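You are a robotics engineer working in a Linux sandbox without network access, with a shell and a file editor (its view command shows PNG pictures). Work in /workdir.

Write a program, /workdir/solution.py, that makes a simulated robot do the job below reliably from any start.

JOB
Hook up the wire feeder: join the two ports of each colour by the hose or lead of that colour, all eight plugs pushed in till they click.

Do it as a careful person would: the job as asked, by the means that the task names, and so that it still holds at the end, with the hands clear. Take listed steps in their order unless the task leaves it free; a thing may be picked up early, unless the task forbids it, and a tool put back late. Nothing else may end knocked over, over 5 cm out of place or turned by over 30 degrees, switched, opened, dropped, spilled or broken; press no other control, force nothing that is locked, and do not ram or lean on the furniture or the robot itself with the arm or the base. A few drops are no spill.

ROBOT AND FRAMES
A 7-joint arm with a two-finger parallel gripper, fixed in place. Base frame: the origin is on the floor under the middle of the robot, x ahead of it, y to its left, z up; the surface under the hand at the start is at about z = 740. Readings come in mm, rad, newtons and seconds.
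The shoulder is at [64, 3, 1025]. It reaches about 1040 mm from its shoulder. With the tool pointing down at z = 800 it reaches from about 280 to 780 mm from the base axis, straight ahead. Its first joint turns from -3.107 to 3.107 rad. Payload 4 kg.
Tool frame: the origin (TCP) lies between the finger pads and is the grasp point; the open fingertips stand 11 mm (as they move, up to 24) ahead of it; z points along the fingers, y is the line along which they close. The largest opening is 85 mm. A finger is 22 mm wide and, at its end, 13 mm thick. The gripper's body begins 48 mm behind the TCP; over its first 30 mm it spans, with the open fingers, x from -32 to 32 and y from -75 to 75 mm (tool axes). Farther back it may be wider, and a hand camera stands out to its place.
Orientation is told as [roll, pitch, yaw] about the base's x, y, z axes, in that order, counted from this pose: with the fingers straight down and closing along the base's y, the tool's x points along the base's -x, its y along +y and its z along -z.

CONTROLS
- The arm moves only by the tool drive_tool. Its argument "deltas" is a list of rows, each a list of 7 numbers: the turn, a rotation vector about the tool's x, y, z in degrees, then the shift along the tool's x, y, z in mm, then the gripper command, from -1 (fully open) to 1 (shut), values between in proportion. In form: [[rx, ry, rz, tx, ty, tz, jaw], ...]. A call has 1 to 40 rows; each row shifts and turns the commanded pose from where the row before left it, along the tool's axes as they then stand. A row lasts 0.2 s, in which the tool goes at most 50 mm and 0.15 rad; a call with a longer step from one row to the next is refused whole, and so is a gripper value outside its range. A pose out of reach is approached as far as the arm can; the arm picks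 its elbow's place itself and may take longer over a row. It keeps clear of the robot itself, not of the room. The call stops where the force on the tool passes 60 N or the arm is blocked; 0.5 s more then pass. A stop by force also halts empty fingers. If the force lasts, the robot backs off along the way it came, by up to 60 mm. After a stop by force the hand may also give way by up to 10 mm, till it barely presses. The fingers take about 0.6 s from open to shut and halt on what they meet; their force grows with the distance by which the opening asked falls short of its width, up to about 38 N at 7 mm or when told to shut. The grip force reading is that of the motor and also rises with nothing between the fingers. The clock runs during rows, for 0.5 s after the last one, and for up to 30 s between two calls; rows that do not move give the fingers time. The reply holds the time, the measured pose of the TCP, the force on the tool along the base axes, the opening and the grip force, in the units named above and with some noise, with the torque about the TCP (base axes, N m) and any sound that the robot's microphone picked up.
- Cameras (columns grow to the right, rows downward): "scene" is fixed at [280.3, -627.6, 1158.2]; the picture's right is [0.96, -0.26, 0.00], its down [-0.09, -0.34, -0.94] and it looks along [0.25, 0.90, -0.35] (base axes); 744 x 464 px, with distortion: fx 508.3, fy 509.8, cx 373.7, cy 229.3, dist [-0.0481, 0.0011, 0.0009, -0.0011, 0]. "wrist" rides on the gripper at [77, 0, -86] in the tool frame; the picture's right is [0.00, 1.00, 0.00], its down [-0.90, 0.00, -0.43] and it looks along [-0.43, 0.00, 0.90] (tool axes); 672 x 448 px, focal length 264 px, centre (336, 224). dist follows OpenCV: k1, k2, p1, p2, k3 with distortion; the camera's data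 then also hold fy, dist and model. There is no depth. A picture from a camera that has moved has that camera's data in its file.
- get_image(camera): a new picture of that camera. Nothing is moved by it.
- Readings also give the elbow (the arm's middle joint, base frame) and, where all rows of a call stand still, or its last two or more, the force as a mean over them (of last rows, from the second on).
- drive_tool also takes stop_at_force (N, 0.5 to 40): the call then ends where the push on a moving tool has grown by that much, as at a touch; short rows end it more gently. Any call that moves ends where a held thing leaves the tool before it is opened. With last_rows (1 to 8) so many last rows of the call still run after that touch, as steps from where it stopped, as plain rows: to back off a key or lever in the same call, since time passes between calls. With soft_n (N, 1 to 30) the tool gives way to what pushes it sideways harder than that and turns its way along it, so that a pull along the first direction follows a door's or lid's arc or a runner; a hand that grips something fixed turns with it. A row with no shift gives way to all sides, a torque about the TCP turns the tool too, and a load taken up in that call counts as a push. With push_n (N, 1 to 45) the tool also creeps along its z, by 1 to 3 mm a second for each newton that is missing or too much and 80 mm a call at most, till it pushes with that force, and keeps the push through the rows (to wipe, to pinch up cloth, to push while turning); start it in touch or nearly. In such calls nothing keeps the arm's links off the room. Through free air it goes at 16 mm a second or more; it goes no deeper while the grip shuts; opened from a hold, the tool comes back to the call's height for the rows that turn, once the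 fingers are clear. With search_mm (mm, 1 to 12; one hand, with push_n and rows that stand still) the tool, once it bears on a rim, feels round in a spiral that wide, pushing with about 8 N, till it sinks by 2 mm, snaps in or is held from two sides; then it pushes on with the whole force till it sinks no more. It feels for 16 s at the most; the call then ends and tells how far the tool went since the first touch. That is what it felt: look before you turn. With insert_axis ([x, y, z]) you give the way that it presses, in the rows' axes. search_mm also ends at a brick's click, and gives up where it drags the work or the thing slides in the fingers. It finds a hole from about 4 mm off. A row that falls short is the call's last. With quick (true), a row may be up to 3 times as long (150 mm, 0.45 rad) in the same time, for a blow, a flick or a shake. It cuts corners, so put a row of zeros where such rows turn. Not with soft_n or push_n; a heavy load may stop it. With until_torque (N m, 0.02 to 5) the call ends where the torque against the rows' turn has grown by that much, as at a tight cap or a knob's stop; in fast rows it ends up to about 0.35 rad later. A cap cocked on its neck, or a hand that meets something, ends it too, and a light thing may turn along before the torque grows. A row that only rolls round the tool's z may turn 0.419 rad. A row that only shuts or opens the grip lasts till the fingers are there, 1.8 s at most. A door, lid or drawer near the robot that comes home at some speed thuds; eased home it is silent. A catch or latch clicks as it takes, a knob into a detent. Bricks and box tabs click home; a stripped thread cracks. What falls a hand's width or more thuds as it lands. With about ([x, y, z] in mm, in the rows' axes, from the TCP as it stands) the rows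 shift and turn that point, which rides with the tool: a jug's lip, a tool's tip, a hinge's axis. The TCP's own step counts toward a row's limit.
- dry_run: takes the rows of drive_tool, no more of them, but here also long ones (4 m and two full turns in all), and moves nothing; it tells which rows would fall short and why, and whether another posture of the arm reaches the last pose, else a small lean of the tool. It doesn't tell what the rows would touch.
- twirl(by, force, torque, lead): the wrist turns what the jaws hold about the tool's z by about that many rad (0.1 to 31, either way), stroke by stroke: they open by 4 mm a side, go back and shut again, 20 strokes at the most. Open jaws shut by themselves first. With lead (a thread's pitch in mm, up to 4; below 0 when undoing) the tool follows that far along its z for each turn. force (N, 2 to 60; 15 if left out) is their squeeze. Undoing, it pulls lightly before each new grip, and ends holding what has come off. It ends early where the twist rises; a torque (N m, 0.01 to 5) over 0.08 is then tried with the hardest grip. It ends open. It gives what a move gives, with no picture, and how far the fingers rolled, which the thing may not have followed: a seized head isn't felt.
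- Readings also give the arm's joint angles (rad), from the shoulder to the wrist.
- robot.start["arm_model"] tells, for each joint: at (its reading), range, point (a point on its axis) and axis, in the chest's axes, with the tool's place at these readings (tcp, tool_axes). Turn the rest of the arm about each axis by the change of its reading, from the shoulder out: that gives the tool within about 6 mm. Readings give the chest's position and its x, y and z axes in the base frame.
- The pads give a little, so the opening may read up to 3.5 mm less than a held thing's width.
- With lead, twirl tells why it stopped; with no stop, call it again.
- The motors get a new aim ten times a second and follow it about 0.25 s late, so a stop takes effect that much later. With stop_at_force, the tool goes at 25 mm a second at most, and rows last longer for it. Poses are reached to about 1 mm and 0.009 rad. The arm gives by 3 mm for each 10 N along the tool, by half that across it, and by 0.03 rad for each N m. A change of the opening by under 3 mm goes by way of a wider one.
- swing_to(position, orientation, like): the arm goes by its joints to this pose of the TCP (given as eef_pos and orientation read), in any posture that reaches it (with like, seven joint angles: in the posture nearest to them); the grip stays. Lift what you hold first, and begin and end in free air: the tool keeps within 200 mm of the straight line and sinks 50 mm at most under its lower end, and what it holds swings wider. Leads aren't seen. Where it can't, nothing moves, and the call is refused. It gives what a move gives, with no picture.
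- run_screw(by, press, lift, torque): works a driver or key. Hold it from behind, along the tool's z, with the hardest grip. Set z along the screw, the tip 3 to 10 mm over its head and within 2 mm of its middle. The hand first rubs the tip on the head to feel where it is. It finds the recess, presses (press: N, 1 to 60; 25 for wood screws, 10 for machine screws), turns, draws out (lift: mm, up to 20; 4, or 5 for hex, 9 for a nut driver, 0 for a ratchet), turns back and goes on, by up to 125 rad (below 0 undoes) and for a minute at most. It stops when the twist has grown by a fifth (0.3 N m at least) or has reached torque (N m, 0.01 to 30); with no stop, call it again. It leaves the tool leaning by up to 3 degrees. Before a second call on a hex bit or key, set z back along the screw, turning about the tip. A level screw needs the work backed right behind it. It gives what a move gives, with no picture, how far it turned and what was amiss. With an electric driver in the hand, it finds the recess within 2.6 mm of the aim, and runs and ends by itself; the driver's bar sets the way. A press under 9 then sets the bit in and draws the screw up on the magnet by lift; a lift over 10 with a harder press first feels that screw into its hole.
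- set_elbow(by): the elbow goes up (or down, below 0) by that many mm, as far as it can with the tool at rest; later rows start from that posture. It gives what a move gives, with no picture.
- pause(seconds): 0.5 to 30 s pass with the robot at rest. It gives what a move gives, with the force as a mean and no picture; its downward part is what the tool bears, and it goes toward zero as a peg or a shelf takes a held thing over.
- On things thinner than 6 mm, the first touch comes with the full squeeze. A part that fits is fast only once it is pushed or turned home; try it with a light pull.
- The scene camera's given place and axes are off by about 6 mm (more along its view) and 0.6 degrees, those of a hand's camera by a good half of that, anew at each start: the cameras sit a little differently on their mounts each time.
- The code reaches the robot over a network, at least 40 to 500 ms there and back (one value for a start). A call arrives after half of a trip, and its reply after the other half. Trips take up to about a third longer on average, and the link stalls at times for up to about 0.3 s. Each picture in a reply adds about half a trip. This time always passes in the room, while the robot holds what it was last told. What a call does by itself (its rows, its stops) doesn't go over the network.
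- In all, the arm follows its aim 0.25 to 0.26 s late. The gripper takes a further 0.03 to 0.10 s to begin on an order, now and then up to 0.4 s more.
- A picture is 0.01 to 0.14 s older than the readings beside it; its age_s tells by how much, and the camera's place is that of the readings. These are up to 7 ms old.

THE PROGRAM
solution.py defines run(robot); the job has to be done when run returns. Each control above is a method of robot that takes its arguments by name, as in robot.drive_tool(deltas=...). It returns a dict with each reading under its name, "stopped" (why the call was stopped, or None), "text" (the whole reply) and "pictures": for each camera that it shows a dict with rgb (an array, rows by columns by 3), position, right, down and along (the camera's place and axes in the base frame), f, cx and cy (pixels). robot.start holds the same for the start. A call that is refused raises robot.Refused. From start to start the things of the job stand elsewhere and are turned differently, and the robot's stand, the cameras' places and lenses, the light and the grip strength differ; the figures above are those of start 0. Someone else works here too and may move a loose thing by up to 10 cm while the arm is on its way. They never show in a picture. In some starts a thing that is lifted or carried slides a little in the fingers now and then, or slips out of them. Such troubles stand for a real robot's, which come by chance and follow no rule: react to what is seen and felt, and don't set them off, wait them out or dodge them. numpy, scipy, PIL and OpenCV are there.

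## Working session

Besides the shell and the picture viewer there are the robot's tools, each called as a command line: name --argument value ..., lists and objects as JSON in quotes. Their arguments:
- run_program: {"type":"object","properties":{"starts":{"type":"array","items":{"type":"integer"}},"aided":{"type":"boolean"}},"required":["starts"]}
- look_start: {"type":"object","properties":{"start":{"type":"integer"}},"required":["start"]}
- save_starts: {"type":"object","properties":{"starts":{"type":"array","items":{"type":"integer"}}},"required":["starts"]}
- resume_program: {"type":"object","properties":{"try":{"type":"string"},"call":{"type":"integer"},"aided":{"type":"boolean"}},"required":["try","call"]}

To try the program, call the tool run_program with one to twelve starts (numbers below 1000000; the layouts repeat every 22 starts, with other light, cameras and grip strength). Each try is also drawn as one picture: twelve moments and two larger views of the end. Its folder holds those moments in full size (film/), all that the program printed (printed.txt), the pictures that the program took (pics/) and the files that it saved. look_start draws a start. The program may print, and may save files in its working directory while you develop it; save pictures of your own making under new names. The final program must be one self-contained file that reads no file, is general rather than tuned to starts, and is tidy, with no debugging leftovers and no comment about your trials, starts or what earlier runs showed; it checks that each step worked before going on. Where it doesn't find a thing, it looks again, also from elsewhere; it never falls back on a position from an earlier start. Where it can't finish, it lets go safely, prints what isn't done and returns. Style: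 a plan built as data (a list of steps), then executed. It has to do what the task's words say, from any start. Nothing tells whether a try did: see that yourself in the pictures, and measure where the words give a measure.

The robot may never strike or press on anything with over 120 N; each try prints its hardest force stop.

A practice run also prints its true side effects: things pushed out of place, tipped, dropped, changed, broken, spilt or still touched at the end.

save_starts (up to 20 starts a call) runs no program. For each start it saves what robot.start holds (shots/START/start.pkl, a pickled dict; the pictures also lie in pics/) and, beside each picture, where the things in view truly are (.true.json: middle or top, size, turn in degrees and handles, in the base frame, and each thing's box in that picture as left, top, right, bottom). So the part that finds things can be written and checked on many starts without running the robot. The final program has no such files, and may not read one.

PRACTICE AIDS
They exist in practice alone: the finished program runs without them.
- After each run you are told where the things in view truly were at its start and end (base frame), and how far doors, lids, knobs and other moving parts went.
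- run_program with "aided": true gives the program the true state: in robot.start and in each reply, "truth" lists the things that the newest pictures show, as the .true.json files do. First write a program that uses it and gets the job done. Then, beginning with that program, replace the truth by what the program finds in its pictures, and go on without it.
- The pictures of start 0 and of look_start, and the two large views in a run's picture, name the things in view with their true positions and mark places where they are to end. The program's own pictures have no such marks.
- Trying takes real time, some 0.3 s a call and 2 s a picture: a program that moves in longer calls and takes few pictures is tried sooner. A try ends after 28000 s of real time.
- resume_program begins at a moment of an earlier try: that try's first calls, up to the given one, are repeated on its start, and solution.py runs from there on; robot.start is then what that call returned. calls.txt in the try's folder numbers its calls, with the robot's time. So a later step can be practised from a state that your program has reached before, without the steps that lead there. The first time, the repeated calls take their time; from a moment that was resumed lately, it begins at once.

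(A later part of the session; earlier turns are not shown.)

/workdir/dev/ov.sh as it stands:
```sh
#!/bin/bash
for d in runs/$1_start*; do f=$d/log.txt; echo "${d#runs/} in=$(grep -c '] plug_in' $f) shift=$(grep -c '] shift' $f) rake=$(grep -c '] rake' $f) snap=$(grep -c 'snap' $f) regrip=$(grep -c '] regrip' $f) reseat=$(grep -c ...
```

run_program --starts '[283,305,327,264,265,267,268,271,274,276,279,281]'

```text
start 283: the program ran to its end; ended at 676 s after 317 calls; force stops 0; side effects: none; picture: runs/036_start283/film.png
truly, at the start (base frame, mm): red water hose middle [334.0, 397.0, 744.0]; red hose plug middle [219.0, 513.0, 749.0], turned 46.0 degrees; red hose plug middle [455.0, 289.0, 749.0], turned -134.0 degrees; blue water hose middle [395.0, 101.0, 744.0]; blue hose plug middle [289.0, 264.0, 749.0], turned 42.0 degrees; blue hose plug middle [512.0, -55.0, 749.0], turned -150.0 degrees; green gas hose middle [451.0, 126.0, 744.0]; green hose plug middle [357.0, 257.0, 749.0], turned 35.0 degrees; green hose plug middle [561.0, 6.0, 749.0], turned -138.0 degrees; yellow control lead middle [633.0, 75.0, 744.0]; yellow plug middle [504.0, 219.0, 749.0], turned 46.0 degrees; yellow plug middle [783.0, -46.0, 749.0], turned -134.0 degrees
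truly, at the end (base frame, mm): red water hose middle [369.0, 334.0, 771.0]; red hose plug middle [405.0, 426.0, 780.0], turned -45.0 degrees; red hose plug middle [460.0, 371.0, 780.0], turned -45.0 degrees; blue water hose middle [363.0, 331.0, 767.0]; blue hose plug middle [362.0, 468.0, 780.0], turned -45.0 degrees; blue hose plug middle [501.0, 330.0, 780.0], turned -46.0 degrees; green gas hose middle [543.0, 159.0, 771.0]; green hose plug middle [583.0, 248.0, 780.0], turned -45.0 degrees; green hose plug middle [635.0, 196.0, 780.0], turned -45.0 degrees; yellow control lead middle [549.0, 148.0, 766.0]; yellow plug middle [542.0, 289.0, 780.0], turned -45.0 degrees; yellow plug middle [690.0, 140.0, 780.0], turned -46.0 degrees
[317] All eight plugs are in.

start 305: the program ran to its end; ended at 634 s after 308 calls; force stops 0; side effects: none; picture: runs/036_start305/film.png
truly, at the start (base frame, mm): red water hose middle [334.0, 397.0, 744.0]; red hose plug middle [219.0, 513.0, 749.0], turned 46.0 degrees; red hose plug middle [455.0, 289.0, 749.0], turned -134.0 degrees; blue water hose middle [395.0, 101.0, 744.0]; blue hose plug middle [289.0, 264.0, 749.0], turned 42.0 degrees; blue hose plug middle [512.0, -55.0, 749.0], turned -150.0 degrees; green gas hose middle [451.0, 126.0, 744.0]; green hose plug middle [357.0, 257.0, 749.0], turned 35.0 degrees; green hose plug middle [561.0, 6.0, 749.0], turned -138.0 degrees; yellow control lead middle [633.0, 75.0, 744.0]; yellow plug middle [504.0, 219.0, 749.0], turned 46.0 degrees; yellow plug middle [783.0, -46.0, 749.0], turned -134.0 degrees
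truly, at the end (base frame, mm): red water hose middle [368.0, 336.0, 770.0]; red hose plug middle [405.0, 426.0, 780.0], turned -45.0 degrees; red hose plug middle [460.0, 370.0, 780.0], turned -44.0 degrees; blue water hose middle [362.0, 330.0, 770.0]; blue hose plug middle [362.0, 468.0, 780.0], turned -44.0 degrees; blue hose plug middle [501.0, 330.0, 780.0], turned -46.0 degrees; green gas hose middle [542.0, 160.0, 772.0]; green hose plug middle [583.0, 248.0, 780.0], turned -45.0 degrees; green hose plug middle [635.0, 196.0, 780.0], turned -45.0 degrees; yellow control lead middle [550.0, 147.0, 767.0]; yellow plug middle [542.0, 289.0, 780.0], turned -45.0 degrees; yellow plug middle [691.0, 140.0, 780.0], turned -46.0 degrees
[308] All eight plugs are in.

start 327: the program ran to its end; ended at 934 s after 565 calls; force stops 0; side effects: hu green lead b on the floor; picture: runs/036_start327/film.png
truly, at the start (base frame, mm): red water hose middle [334.0, 397.0, 744.0]; red hose plug middle [219.0, 513.0, 749.0], turned 46.0 degrees; red hose plug middle [455.0, 289.0, 749.0], turned -134.0 degrees; blue water hose middle [395.0, 101.0, 744.0]; blue hose plug middle [289.0, 264.0, 749.0], turned 42.0 degrees; blue hose plug middle [512.0, -55.0, 749.0], turned -150.0 degrees; green gas hose middle [451.0, 126.0, 744.0]; green hose plug middle [357.0, 257.0, 749.0], turned 35.0 degrees; green hose plug middle [561.0, 6.0, 749.0], turned -138.0 degrees; yellow control lead middle [633.0, 75.0, 744.0]; yellow plug middle [504.0, 219.0, 749.0], turned 46.0 degrees; yellow plug middle [783.0, -46.0, 749.0], turned -134.0 degrees
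truly, at the end (base frame, mm): red water hose middle [368.0, 334.0, 771.0]; red hose plug middle [405.0, 426.0, 780.0], turned -45.0 degrees; red hose plug middle [460.0, 371.0, 780.0], turned -45.0 degrees; blue water hose middle [363.0, 331.0, 766.0]; blue hose plug middle [362.0, 468.0, 780.0], turned -45.0 degrees; blue hose plug middle [501.0, 330.0, 780.0], turned -46.0 degrees; green hose plug middle [165.0, -100.0, 56.0], turned 89.0 degrees; yellow control lead middle [550.0, 148.0, 768.0]; yellow plug middle [542.0, 289.0, 780.0], turned -45.0 degrees; yellow plug middle [691.0, 140.0, 780.0], turned -45.0 degrees
[565] Not done: a green port has no plug; a green port has no plug.

start 264: the program ran to its end; ended at 541 s after 275 calls; force stops 0; side effects: none; picture: runs/036_start264/film.png
truly, at the start (base frame, mm): red water hose middle [627.0, 300.0, 744.0]; red hose plug middle [643.0, 461.0, 749.0], turned -1.0 degrees; red hose plug middle [585.0, 143.0, 749.0], turned 160.0 degrees; blue water hose middle [542.0, 497.0, 744.0]; blue hose plug middle [587.0, 685.0, 749.0], turned -8.0 degrees; blue hose plug middle [533.0, 304.0, 749.0], turned 177.0 degrees; green gas hose middle [515.0, 43.0, 744.0]; green hose plug middle [483.0, 203.0, 749.0], turned 13.0 degrees; green hose plug middle [556.0, -114.0, 749.0], turned -167.0 degrees; yellow control lead middle [442.0, 25.0, 744.0]; yellow plug middle [413.0, 216.0, 749.0], turned 13.0 degrees; yellow plug middle [503.0, -158.0, 749.0], turned -167.0 degrees
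truly, at the end (base frame, mm): red water hose middle [547.0, 326.0, 771.0]; red hose plug middle [637.0, 365.0, 780.0], turned -90.0 degrees; red hose plug middle [638.0, 287.0, 780.0], turned -90.0 degrees; blue water hose middle [547.0, 332.0, 765.0]; blue hose plug middle [638.0, 425.0, 780.0], turned 89.0 degrees; blue hose plug middle [637.0, 228.0, 780.0], turned 91.0 degrees; green gas hose middle [547.0, 79.0, 768.0]; green hose plug middle [638.0, 113.0, 780.0], turned -90.0 degrees; green hose plug middle [637.0, 40.0, 780.0], turned -90.0 degrees; yellow control lead middle [542.0, 66.0, 771.0]; yellow plug middle [637.0, 170.0, 780.0], turned -89.0 degrees; yellow plug middle [637.0, -40.0, 780.0], turned -91.0 degrees
[275] All eight plugs are in.

start 265: the program ran to its end; ended at 558 s after 278 calls; force stops 0; side effects: none; picture: runs/036_start265/film.png
truly, at the start (base frame, mm): red water hose middle [508.0, 311.0, 744.0]; red hose plug middle [546.0, 469.0, 749.0], turned -12.0 degrees; red hose plug middle [481.0, 151.0, 749.0], turned 168.0 degrees; blue water hose middle [389.0, 362.0, 744.0]; blue hose plug middle [398.0, 555.0, 749.0], turned 2.0 degrees; blue hose plug middle [413.0, 171.0, 749.0], turned -178.0 degrees; green gas hose middle [593.0, -37.0, 746.0]; green hose plug middle [552.0, 121.0, 749.0], turned 19.0 degrees; green hose plug middle [640.0, -193.0, 749.0], turned -167.0 degrees; yellow control lead middle [590.0, -95.0, 744.0]; yellow plug middle [625.0, 94.0, 749.0], turned -5.0 degrees; yellow plug middle [592.0, -287.0, 749.0], turned 176.0 degrees
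truly, at the end (base frame, mm): red water hose middle [547.0, 326.0, 771.0]; red hose plug middle [638.0, 365.0, 780.0], turned -90.0 degrees; red hose plug middle [638.0, 287.0, 780.0], turned -90.0 degrees; blue water hose middle [541.0, 327.0, 767.0]; blue hose plug middle [638.0, 425.0, 780.0], turned -90.0 degrees; blue hose plug middle [637.0, 229.0, 780.0], turned -91.0 degrees; green gas hose middle [546.0, 79.0, 774.0]; green hose plug middle [638.0, 113.0, 780.0], turned -90.0 degrees; green hose plug middle [637.0, 40.0, 780.0], turned -90.0 degrees; yellow control lead middle [543.0, 65.0, 767.0]; yellow plug middle [637.0, 170.0, 780.0], turned -89.0 degrees; yellow plug middle [637.0, -40.0, 780.0], turned -91.0 degrees
[278] All eight plugs are in.

start 267: the program ran to its end; ended at 943 s after 435 calls; force stops 0; side effects: none; picture: runs/036_start267/film.png
truly, at the start (base frame, mm): red water hose middle [599.0, 323.0, 744.0]; red hose plug middle [590.0, 485.0, 749.0], turned 5.0 degrees; red hose plug middle [618.0, 161.0, 749.0], turned -175.0 degrees; blue water hose middle [479.0, 398.0, 744.0]; blue hose plug middle [538.0, 582.0, 749.0], turned -13.0 degrees; blue hose plug middle [451.0, 207.0, 749.0], turned 167.0 degrees; green gas hose middle [601.0, -30.0, 744.0]; green hose plug middle [571.0, 130.0, 749.0], turned 12.0 degrees; green hose plug middle [639.0, -188.0, 749.0], turned -168.0 degrees; yellow control lead middle [486.0, -82.0, 744.0]; yellow plug middle [509.0, 110.0, 749.0], turned -2.0 degrees; yellow plug middle [495.0, -275.0, 749.0], turned 178.0 degrees
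truly, at the end (base frame, mm): red water hose middle [547.0, 328.0, 770.0]; red hose plug middle [637.0, 365.0, 780.0], turned -91.0 degrees; red hose plug middle [638.0, 287.0, 780.0], turned -90.0 degrees; blue water hose middle [541.0, 327.0, 766.0]; blue hose plug middle [638.0, 425.0, 780.0], turned -90.0 degrees; blue hose plug middle [637.0, 229.0, 780.0], turned -91.0 degrees; green gas hose middle [547.0, 79.0, 768.0]; green hose plug middle [638.0, 113.0, 780.0], turned -90.0 degrees; green hose plug middle [637.0, 40.0, 780.0], turned -90.0 degrees; yellow control lead middle [542.0, 65.0, 771.0]; yellow plug middle [637.0, 170.0, 780.0], turned -89.0 degrees; yellow plug middle [637.0, -40.0, 780.0], turned -90.0 degrees
[435] All eight plugs are in.

start 268: the program ran to its end; ended at 619 s after 308 calls; force stops 0; side effects: none; picture: runs/036_start268/film.png
truly, at the start (base frame, mm): red water hose middle [553.0, 362.0, 744.0]; red hose plug middle [540.0, 524.0, 749.0], turned 6.0 degrees; red hose plug middle [576.0, 201.0, 749.0], turned -174.0 degrees; blue water hose middle [473.0, 448.0, 744.0]; blue hose plug middle [465.0, 641.0, 749.0], turned 7.0 degrees; blue hose plug middle [513.0, 259.0, 749.0], turned -173.0 degrees; green gas hose middle [498.0, 108.0, 744.0]; green hose plug middle [454.0, 265.0, 749.0], turned 17.0 degrees; green hose plug middle [550.0, -46.0, 749.0], turned -163.0 degrees; yellow control lead middle [498.0, -62.0, 744.0]; yellow plug middle [469.0, 129.0, 749.0], turned 14.0 degrees; yellow plug middle [559.0, -246.0, 749.0], turned -167.0 degrees
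truly, at the end (base frame, mm): red water hose middle [547.0, 324.0, 771.0]; red hose plug middle [638.0, 365.0, 780.0], turned -90.0 degrees; red hose plug middle [638.0, 286.0, 780.0], turned -89.0 degrees; blue water hose middle [541.0, 327.0, 767.0]; blue hose plug middle [638.0, 425.0, 780.0], turned -90.0 degrees; blue hose plug middle [637.0, 229.0, 780.0], turned -91.0 degrees; green gas hose middle [547.0, 79.0, 768.0]; green hose plug middle [637.0, 113.0, 780.0], turned -90.0 degrees; green hose plug middle [638.0, 40.0, 780.0], turned -90.0 degrees; yellow control lead middle [542.0, 65.0, 771.0]; yellow plug middle [637.0, 170.0, 780.0], turned -89.0 degrees; yellow plug middle [637.0, -40.0, 780.0], turned -91.0 degrees
[308] All eight plugs are in.

start 271: the program ran to its end; ended at 622 s after 295 calls; force stops 0; side effects: none; picture: runs/036_start271/film.png
truly, at the start (base frame, mm): red water hose middle [572.0, 444.0, 744.0]; red hose plug middle [617.0, 600.0, 749.0], turned -14.0 degrees; red hose plug middle [536.0, 285.0, 749.0], turned 166.0 degrees; blue water hose middle [404.0, 374.0, 744.0]; blue hose plug middle [436.0, 565.0, 749.0], turned -5.0 degrees; blue hose plug middle [405.0, 181.0, 749.0], turned 175.0 degrees; green gas hose middle [537.0, -53.0, 744.0]; green hose plug middle [564.0, 107.0, 749.0], turned -8.0 degrees; green hose plug middle [519.0, -215.0, 749.0], turned 172.0 degrees; yellow control lead middle [430.0, -37.0, 744.0]; yellow plug middle [485.0, 148.0, 749.0], turned -12.0 degrees; yellow plug middle [406.0, -229.0, 749.0], turned 168.0 degrees
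truly, at the end (base frame, mm): red water hose middle [497.0, 324.0, 772.0]; red hose plug middle [587.0, 365.0, 780.0], turned -90.0 degrees; red hose plug middle [588.0, 287.0, 780.0], turned -90.0 degrees; blue water hose middle [490.0, 327.0, 768.0]; blue hose plug middle [588.0, 425.0, 780.0], turned -89.0 degrees; blue hose plug middle [587.0, 229.0, 780.0], turned -92.0 degrees; green gas hose middle [497.0, 78.0, 768.0]; green hose plug middle [587.0, 113.0, 780.0], turned -90.0 degrees; green hose plug middle [587.0, 39.0, 780.0], turned -89.0 degrees; yellow control lead middle [492.0, 65.0, 771.0]; yellow plug middle [587.0, 170.0, 780.0], turned -89.0 degrees; yellow plug middle [587.0, -40.0, 780.0], turned -90.0 degrees
[295] All eight plugs are in.

start 274: the program ran to its end; ended at 814 s after 388 calls; force stops 0; side effects: none; picture: runs/036_start274/film.png
truly, at the start (base frame, mm): red water hose middle [348.0, 394.0, 744.0]; red hose plug middle [245.0, 519.0, 749.0], turned 41.0 degrees; red hose plug middle [460.0, 276.0, 749.0], turned -139.0 degrees; blue water hose middle [283.0, 297.0, 744.0]; blue hose plug middle [165.0, 450.0, 749.0], turned 43.0 degrees; blue hose plug middle [426.0, 167.0, 749.0], turned -137.0 degrees; green gas hose middle [652.0, 115.0, 744.0]; green hose plug middle [539.0, 232.0, 749.0], turned 45.0 degrees; green hose plug middle [770.0, 3.0, 749.0], turned -135.0 degrees; yellow control lead middle [518.0, 46.0, 744.0]; yellow plug middle [367.0, 167.0, 749.0], turned 56.0 degrees; yellow plug middle [686.0, -49.0, 749.0], turned -124.0 degrees
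truly, at the end (base frame, mm): red water hose middle [369.0, 334.0, 771.0]; red hose plug middle [405.0, 426.0, 780.0], turned -45.0 degrees; red hose plug middle [460.0, 371.0, 780.0], turned -44.0 degrees; blue water hose middle [363.0, 331.0, 765.0]; blue hose plug middle [362.0, 468.0, 780.0], turned -45.0 degrees; blue hose plug middle [501.0, 330.0, 779.0], turned -45.0 degrees; green gas hose middle [543.0, 160.0, 768.0]; green hose plug middle [583.0, 248.0, 780.0], turned -45.0 degrees; green hose plug middle [635.0, 196.0, 780.0], turned -45.0 degrees; yellow control lead middle [549.0, 147.0, 771.0]; yellow plug middle [542.0, 288.0, 780.0], turned -43.0 degrees; yellow plug middle [691.0, 140.0, 780.0], turned -45.0 degrees
[388] All eight plugs are in.

start 276: the program ran to its end; ended at 743 s after 351 calls; force stops 0; side effects: none; picture: runs/036_start276/film.png
truly, at the start (base frame, mm): red water hose middle [584.0, 327.0, 744.0]; red hose plug middle [564.0, 489.0, 749.0], turned 9.0 degrees; red hose plug middle [614.0, 167.0, 749.0], turned -171.0 degrees; blue water hose middle [637.0, 523.0, 744.0]; blue hose plug middle [684.0, 711.0, 749.0], turned -9.0 degrees; blue hose plug middle [622.0, 331.0, 749.0], turned 171.0 degrees; green gas hose middle [453.0, 92.0, 744.0]; green hose plug middle [488.0, 251.0, 749.0], turned -11.0 degrees; green hose plug middle [426.0, -68.0, 749.0], turned 169.0 degrees; yellow control lead middle [538.0, -92.0, 744.0]; yellow plug middle [539.0, 101.0, 749.0], turned 5.0 degrees; yellow plug middle [570.0, -283.0, 749.0], turned -175.0 degrees
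truly, at the end (base frame, mm): red water hose middle [547.0, 327.0, 769.0]; red hose plug middle [637.0, 365.0, 780.0], turned -91.0 degrees; red hose plug middle [637.0, 287.0, 780.0], turned -90.0 degrees; blue water hose middle [541.0, 327.0, 765.0]; blue hose plug middle [637.0, 425.0, 780.0], turned -90.0 degrees; blue hose plug middle [637.0, 229.0, 780.0], turned -90.0 degrees; green gas hose middle [547.0, 79.0, 767.0]; green hose plug middle [637.0, 113.0, 780.0], turned -91.0 degrees; green hose plug middle [637.0, 40.0, 780.0], turned -90.0 degrees; yellow control lead middle [542.0, 65.0, 769.0]; yellow plug middle [637.0, 171.0, 780.0], turned -90.0 degrees; yellow plug middle [637.0, -40.0, 780.0], turned -90.0 degrees
[351] All eight plugs are in.

start 279: the program ran to its end; ended at 552 s after 272 calls; force stops 0; side effects: none; picture: runs/036_start279/film.png
truly, at the start (base frame, mm): red water hose middle [602.0, 356.0, 744.0]; red hose plug middle [596.0, 518.0, 749.0], turned 4.0 degrees; red hose plug middle [618.0, 194.0, 749.0], turned -176.0 degrees; blue water hose middle [457.0, 348.0, 744.0]; blue hose plug middle [476.0, 541.0, 749.0], turned -1.0 degrees; blue hose plug middle [471.0, 156.0, 749.0], turned 179.0 degrees; green gas hose middle [597.0, -48.0, 744.0]; green hose plug middle [619.0, 113.0, 749.0], turned -6.0 degrees; green hose plug middle [583.0, -210.0, 749.0], turned 174.0 degrees; yellow control lead middle [514.0, 24.0, 744.0]; yellow plug middle [549.0, 214.0, 749.0], turned -5.0 degrees; yellow plug middle [512.0, -169.0, 749.0], turned 174.0 degrees
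truly, at the end (base frame, mm): red water hose middle [547.0, 327.0, 771.0]; red hose plug middle [638.0, 365.0, 780.0], turned -91.0 degrees; red hose plug middle [638.0, 287.0, 780.0], turned -90.0 degrees; blue water hose middle [541.0, 326.0, 766.0]; blue hose plug middle [638.0, 425.0, 780.0], turned -90.0 degrees; blue hose plug middle [638.0, 229.0, 780.0], turned -90.0 degrees; green gas hose middle [547.0, 80.0, 768.0]; green hose plug middle [637.0, 113.0, 780.0], turned -91.0 degrees; green hose plug middle [637.0, 39.0, 780.0], turned -89.0 degrees; yellow control lead middle [542.0, 66.0, 770.0]; yellow plug middle [638.0, 171.0, 780.0], turned -90.0 degrees; yellow plug middle [637.0, -40.0, 780.0], turned -91.0 degrees
[272] All eight plugs are in.

start 281: the program ran to its end; ended at 730 s after 325 calls; force stops 0; side effects: none; picture: runs/036_start281/film.png
truly, at the start (base frame, mm): red water hose middle [341.0, 478.0, 744.0]; red hose plug middle [237.0, 602.0, 749.0], turned 42.0 degrees; red hose plug middle [453.0, 359.0, 749.0], turned -138.0 degrees; blue water hose middle [286.0, 417.0, 744.0]; blue hose plug middle [180.0, 578.0, 749.0], turned 38.0 degrees; blue hose plug middle [418.0, 275.0, 749.0], turned -142.0 degrees; green gas hose middle [511.0, 127.0, 744.0]; green hose plug middle [378.0, 219.0, 749.0], turned 57.0 degrees; green hose plug middle [650.0, 42.0, 749.0], turned -123.0 degrees; yellow control lead middle [673.0, 65.0, 744.0]; yellow plug middle [517.0, 178.0, 749.0], turned 59.0 degrees; yellow plug middle [846.0, -21.0, 749.0], turned -121.0 degrees
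truly, at the end (base frame, mm): red water hose middle [369.0, 334.0, 771.0]; red hose plug middle [404.0, 426.0, 780.0], turned -45.0 degrees; red hose plug middle [460.0, 371.0, 780.0], turned -45.0 degrees; blue water hose middle [363.0, 331.0, 766.0]; blue hose plug middle [362.0, 468.0, 780.0], turned -45.0 degrees; blue hose plug middle [500.0, 330.0, 780.0], turned -46.0 degrees; green gas hose middle [542.0, 160.0, 767.0]; green hose plug middle [583.0, 248.0, 780.0], turned -46.0 degrees; green hose plug middle [635.0, 196.0, 780.0], turned -45.0 degrees; yellow control lead middle [550.0, 147.0, 770.0]; yellow plug middle [542.0, 289.0, 780.0], turned -45.0 degrees; yellow plug middle [691.0, 140.0, 780.0], turned -45.0 degrees
[325] All eight plugs are in.
```

```bash
cd /workdir && dev/ov.sh 036 5; python3 dev/t21.py gr 036 | tr '\n' ' '
```

```text
036_start264 in=8 shift=1 rake=0 snap=8 regrip=1 reseat=0 thud=0 proud=-0.3 -0.1 0.5 -0.1 0.6 0.2 0.3 0.3 
      [113 220s] >> A blue plug is in its port.
      [171 332s] >> A blue plug is out of its port.
036_start265 in=8 shift=1 rake=0 snap=8 regrip=1 reseat=0 thud=0 proud=-0.3 -0.6 -0.1 -0.9 0.9 0.5 0.7 0.6 
036_start267 in=8 shift=9 rake=0 snap=8 regrip=1 reseat=0 thud=0 proud=0.0 0.2 0.2 -0.1 0.2 -0.0 0.8 -0.2 
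      [140 308s] >> connect: the hand or the lead has snagged
      [182 393s] >> connect: the hand or the lead has snagged
036_start268 in=8 shift=2 rake=0 snap=8 regrip=1 reseat=0 thud=0 proud=-0.2 -0.3 -0.2 -1.1 0.6 0.4 0.3 0.1 
036_start271 in=8 shift=2 rake=0 snap=8 regrip=2 reseat=0 thud=0 proud=-0.4 -0.1 0.0 -0.3 0.7 0.3 0.1 0.1 
036_start274 in=8 shift=6 rake=0 snap=8 regrip=1 reseat=0 thud=0 proud=0.0 -0.0 0.1 -0.4 0.7 0.3 0.7 0.5 
      [57 125s] >> RESCUE yellow shift 507 (-371, 296, 749.6)
036_start276 in=11 shift=2 rake=1 snap=8 regrip=2 reseat=0 thud=0 proud=0.0 -0.0 0.1 -0.0 -0.2 -0.0 0.4 0.0 
      [98 206s] >> connect: the red plug does not lie as it was charted
      [112 230s] >> connect: the red plug does not lie as it was charted
      [126 254s] >> connect: the red plug does not lie as it was charted
036_start279 in=8 shift=0 rake=1 snap=8 regrip=0 reseat=0 thud=0 proud=-0.0 0.3 0.6 0.3 0.5 0.4 0.7 0.7 
036_start281 in=8 shift=3 rake=0 snap=8 regrip=0 reseat=0 thud=0 proud=-0.6 -0.7 0.1 -0.4 0.4 0.0 0.5 0.4 
036_start283 in=8 shift=3 rake=0 snap=8 regrip=0 reseat=0 thud=0 proud=0.4 0.2 -0.0 0.0 0.4 0.4 0.4 0.5 
036_start305 in=8 shift=2 rake=0 snap=8 regrip=0 reseat=0 thud=0 proud=0.3 0.2 0.3 0.3 -0.1 0.3 1.0 0.8 
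036_start327 in=7 shift=2 rake=0 snap=6 regrip=0 reseat=0 thud=1 proud=0.4 0.5 0.2 -0.1 0.4 0.3 0.7 0.8 
      [179 367s] >> connect: the green plug does not sit well in the fingers
      [200 398s] >> connect: there is no place to take hold of the green lead
      [216 420s] >> connect: there is no place to take hold of the green lead
      [232 441s] >> connect: there is no place to take hold of the green lead
      [248 462s] >> connect: there is no place to take hold of the green lead
g 9  L1 push2 d97/14 -> (227,62)  L3 push10 d80/14 -> (221,167)  L4 push146 d196/104 -> (230,131)  L7 push248 d82/39 -> (208,200)  L10 push14 d56/55 -> (225,166)  L12 push132 d165/225 -> (149,279)  L15 push271 d139/16 -> (224,172)  L17 push119 d178/113 -> (180,244)  L19 push161 d169/198 -> (166,260) r 12  L0 push136 d65/12 -> (242,108)  L1 push130 d172/107 -> (182,238)  L3 push114 d61/34 -> (238,138)  L4 push79 d76/113 -> (216,181)  L7 push-6 d64/-15 -> (222,157)  L10 push61 d82/62 -> (221,160)  L12 push108 d98/35 -> (225,108)  L15 push148 d56/34 -> (222,52)  L17 push241 d7/26 -> (232,97)  L19 push47 d77/84 -> (132,292) | push48 d76/84 -> None | push48 d76/84 -> (157,268) 
```

```bash
cd /workdir && ls && wc -l src/*.py && cat dev/s.sh && dev/s.sh 036_start327 200 | head -150
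```

```text
build.sh
dev
mont.py
pics
runs
shots
solution.py
src
start0
v
   67 src/00_head.py
  193 src/10_arm.py
   76 src/20_view.py
  152 src/30_panel.py
   99 src/40_plug.py
  173 src/50_chart.py
  337 src/55_planner.py
  468 src/60_job.py
   50 src/70_plan.py
 1615 total
#!/bin/bash
# short story of a try
grep '^\[' runs/$1/log.txt | grep -v -e ' fit ' -e come_down -e 'take ->' -e check_grip -e 'push_home -> (True' -e '] press' -e '] proud' -e ' is in$' -e 'lead: shift' -e 'lead: rake' | sed 's/chart_from -> //; s/, /,/g; s/\.[0-9]*)/)/g' | cut -c1-190 | head -${2:-60} | tail -n +${3:-1}
[27 52s] r[(353,84,90),(40,76,-84)] g[(74,169,78),(-235,199,-90)] b[(-243,275,-102),(126,211,84)] y[(-431,80,-84),(-58,90,90)]
[27 52s] plug_in ('red',(40,76,750),'->',(88,0,781))
[31 60s] measure -> ((39,77,750),0,'tilt',12.0,'w',28.0,'roll',0.0,'perch',False)
[36 68s] hold -> (array([ 0.3, 0. ,16.1]),np.float64(-11))
[54 102s] r[(245,268,132)] g[(75,169,78),(-235,199,-90)] b[(-243,276,-102),(127,210,84)] y[(-430,81,-84),(-57,90,90)]
[54 102s] plug_in ('red',(245,268,750),'->',(166,0,781))
[58 110s] measure -> ((245,269,750),0,'tilt',12.0,'w',28.0,'roll',0.0,'perch',False)
[65 120s] hold -> (array([-1.3, 0. ,16.5]),np.float64(-11))
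[83 161s] g[(75,169,78),(-234,198,-90)] b[(-243,277,-102),(126,210,84)] y[(-430,80,-84),(-58,91,90)]
[83 161s] plug_in ('blue',(-243,277,750),'->',(30,0,781))
[87 168s] measure -> ((-244,278,750),0,'tilt',12.0,'w',28.0,'roll',0.0,'perch',False)
[94 178s] hold -> (array([ 0.2, 0. ,16.4]),np.float64(-12))
[114 226s] g[(-235,198,-90),(73,169,78)] b[] y[(-430,81,-84),(-58,91,90)]
[114 226s] shift ('blue',(73,266,767),164,22.0,'->',(189,165,767),90)
[136 275s] g[(74,169,78),(-234,200,-90)] b[(311,166,96)] y[(-430,80,-84),(-58,90,90)]
[136 275s] plug_in ('blue',(311,166,750),'->',(226,0,781))
[140 282s] measure -> ((311,167,750),0,'tilt',12.0,'w',28.0,'roll',0.0,'perch',False)
[145 290s] hold -> (array([-0.3, 0. ,16.6]),np.float64(-12))
[164 329s] g[(75,168,78),(-236,199,-90)] y[(-431,80,-84),(-58,91,90)]
[164 329s] plug_in ('green',(75,168,750),'->',(-86,0,781))
[168 336s] measure -> ((75,169,750),0,'tilt',12.0,'w',26.0,'roll',0.0,'perch',False)
[175 346s] hold -> (array([ 0.4, 0. ,16.2]),np.float64(-12))
[179 367s] >> connect: the green plug does not sit well in the fingers
[192 386s] g[] y[(-429,81,-84),(-57,90,90)]
[200 398s] g[] y[(-432,81,-90),(-57,90,90)]
[200 398s] >> connect: there is no place to take hold of the green lead
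[208 407s] g[] y[(-430,81,-84),(-56,91,90)]
[216 420s] g[] y[(-430,81,-84),(-56,91,90)]
[216 420s] >> connect: there is no place to take hold of the green lead
[224 430s] g[] y[(-430,81,-84),(-57,91,90)]
[232 441s] g[] y[(-431,80,-84),(-57,91,90)]
[232 441s] >> connect: there is no place to take hold of the green lead
[240 451s] g[] y[(-431,80,-84),(-57,91,90)]
[248 462s] g[] y[(-432,81,-90),(-57,91,90)]
[248 462s] >> connect: there is no place to take hold of the green lead
[256 472s] g[] y[(-430,81,-84),(-56,90,90)]
[264 483s] g[] y[(-431,80,-84),(-56,90,90)]
[264 483s] >> connect: there is no place to take hold of the green lead
[272 493s] g[] y[(-430,80,-84),(-57,90,90)]
[272 493s] plug_in ('yellow',(-57,90,750),'->',(-28,0,781))
[276 501s] measure -> ((-56,91,750),0,'tilt',12.0,'w',28.0,'roll',0.0,'perch',False)
[282 510s] hold -> (array([ 1.2, 0. ,16. ]),np.float64(-11))
[305 551s] g[] y[]
[305 551s] shift ('yellow',(-187,275,767),50,22.0,'->',(-234,165,767),90)
[328 598s] g[] y[(-292,169,-96)]
[328 598s] plug_in ('yellow',(-292,169,750),'->',(-239,0,781))
[332 606s] measure -> ((-294,170,750),0,'tilt',12.0,'w',28.0,'roll',0.0,'perch',False)
[336 613s] hold -> (array([-1.6, 0. ,16.6]),np.float64(-12))
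[362 660s] g[]
[370 671s] g[]
[370 671s] >> connect: there is no place to take hold of the green lead
[378 682s] g[]
[386 694s] g[]
[386 694s] >> connect: there is no place to take hold of the green lead
[394 704s] g[]
[402 716s] g[]
[402 716s] >> connect: there is no place to take hold of the green lead
[410 727s] g[]
[418 738s] g[]
[418 738s] >> connect: there is no place to take hold of the green lead
[426 749s] g[]
[434 760s] g[]
[434 760s] >> connect: there is no place to take hold of the green lead
[442 770s] g[]
[450 780s] g[]
[450 780s] >> connect: there is no place to take hold of the green lead
[467 802s] g[]
[475 813s] g[]
[475 813s] >> connect: there is no place to take hold of the green lead
[483 823s] g[]
[491 834s] g[]
[491 834s] >> connect: there is no place to take hold of the green lead
[499 844s] g[]
[507 856s] g[]
[507 856s] >> connect: there is no place to take hold of the green lead
[515 866s] g[]
[523 877s] g[]
[523 877s] >> connect: there is no place to take hold of the green lead
[531 887s] g[]
[539 898s] g[]
[539 898s] >> connect: there is no place to take hold of the green lead
[547 908s] g[]
[555 919s] g[]
[555 919s] >> connect: there is no place to take hold of the green lead
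[565 934s] >> Not done: a green port has no plug; a green port has no plug.
```

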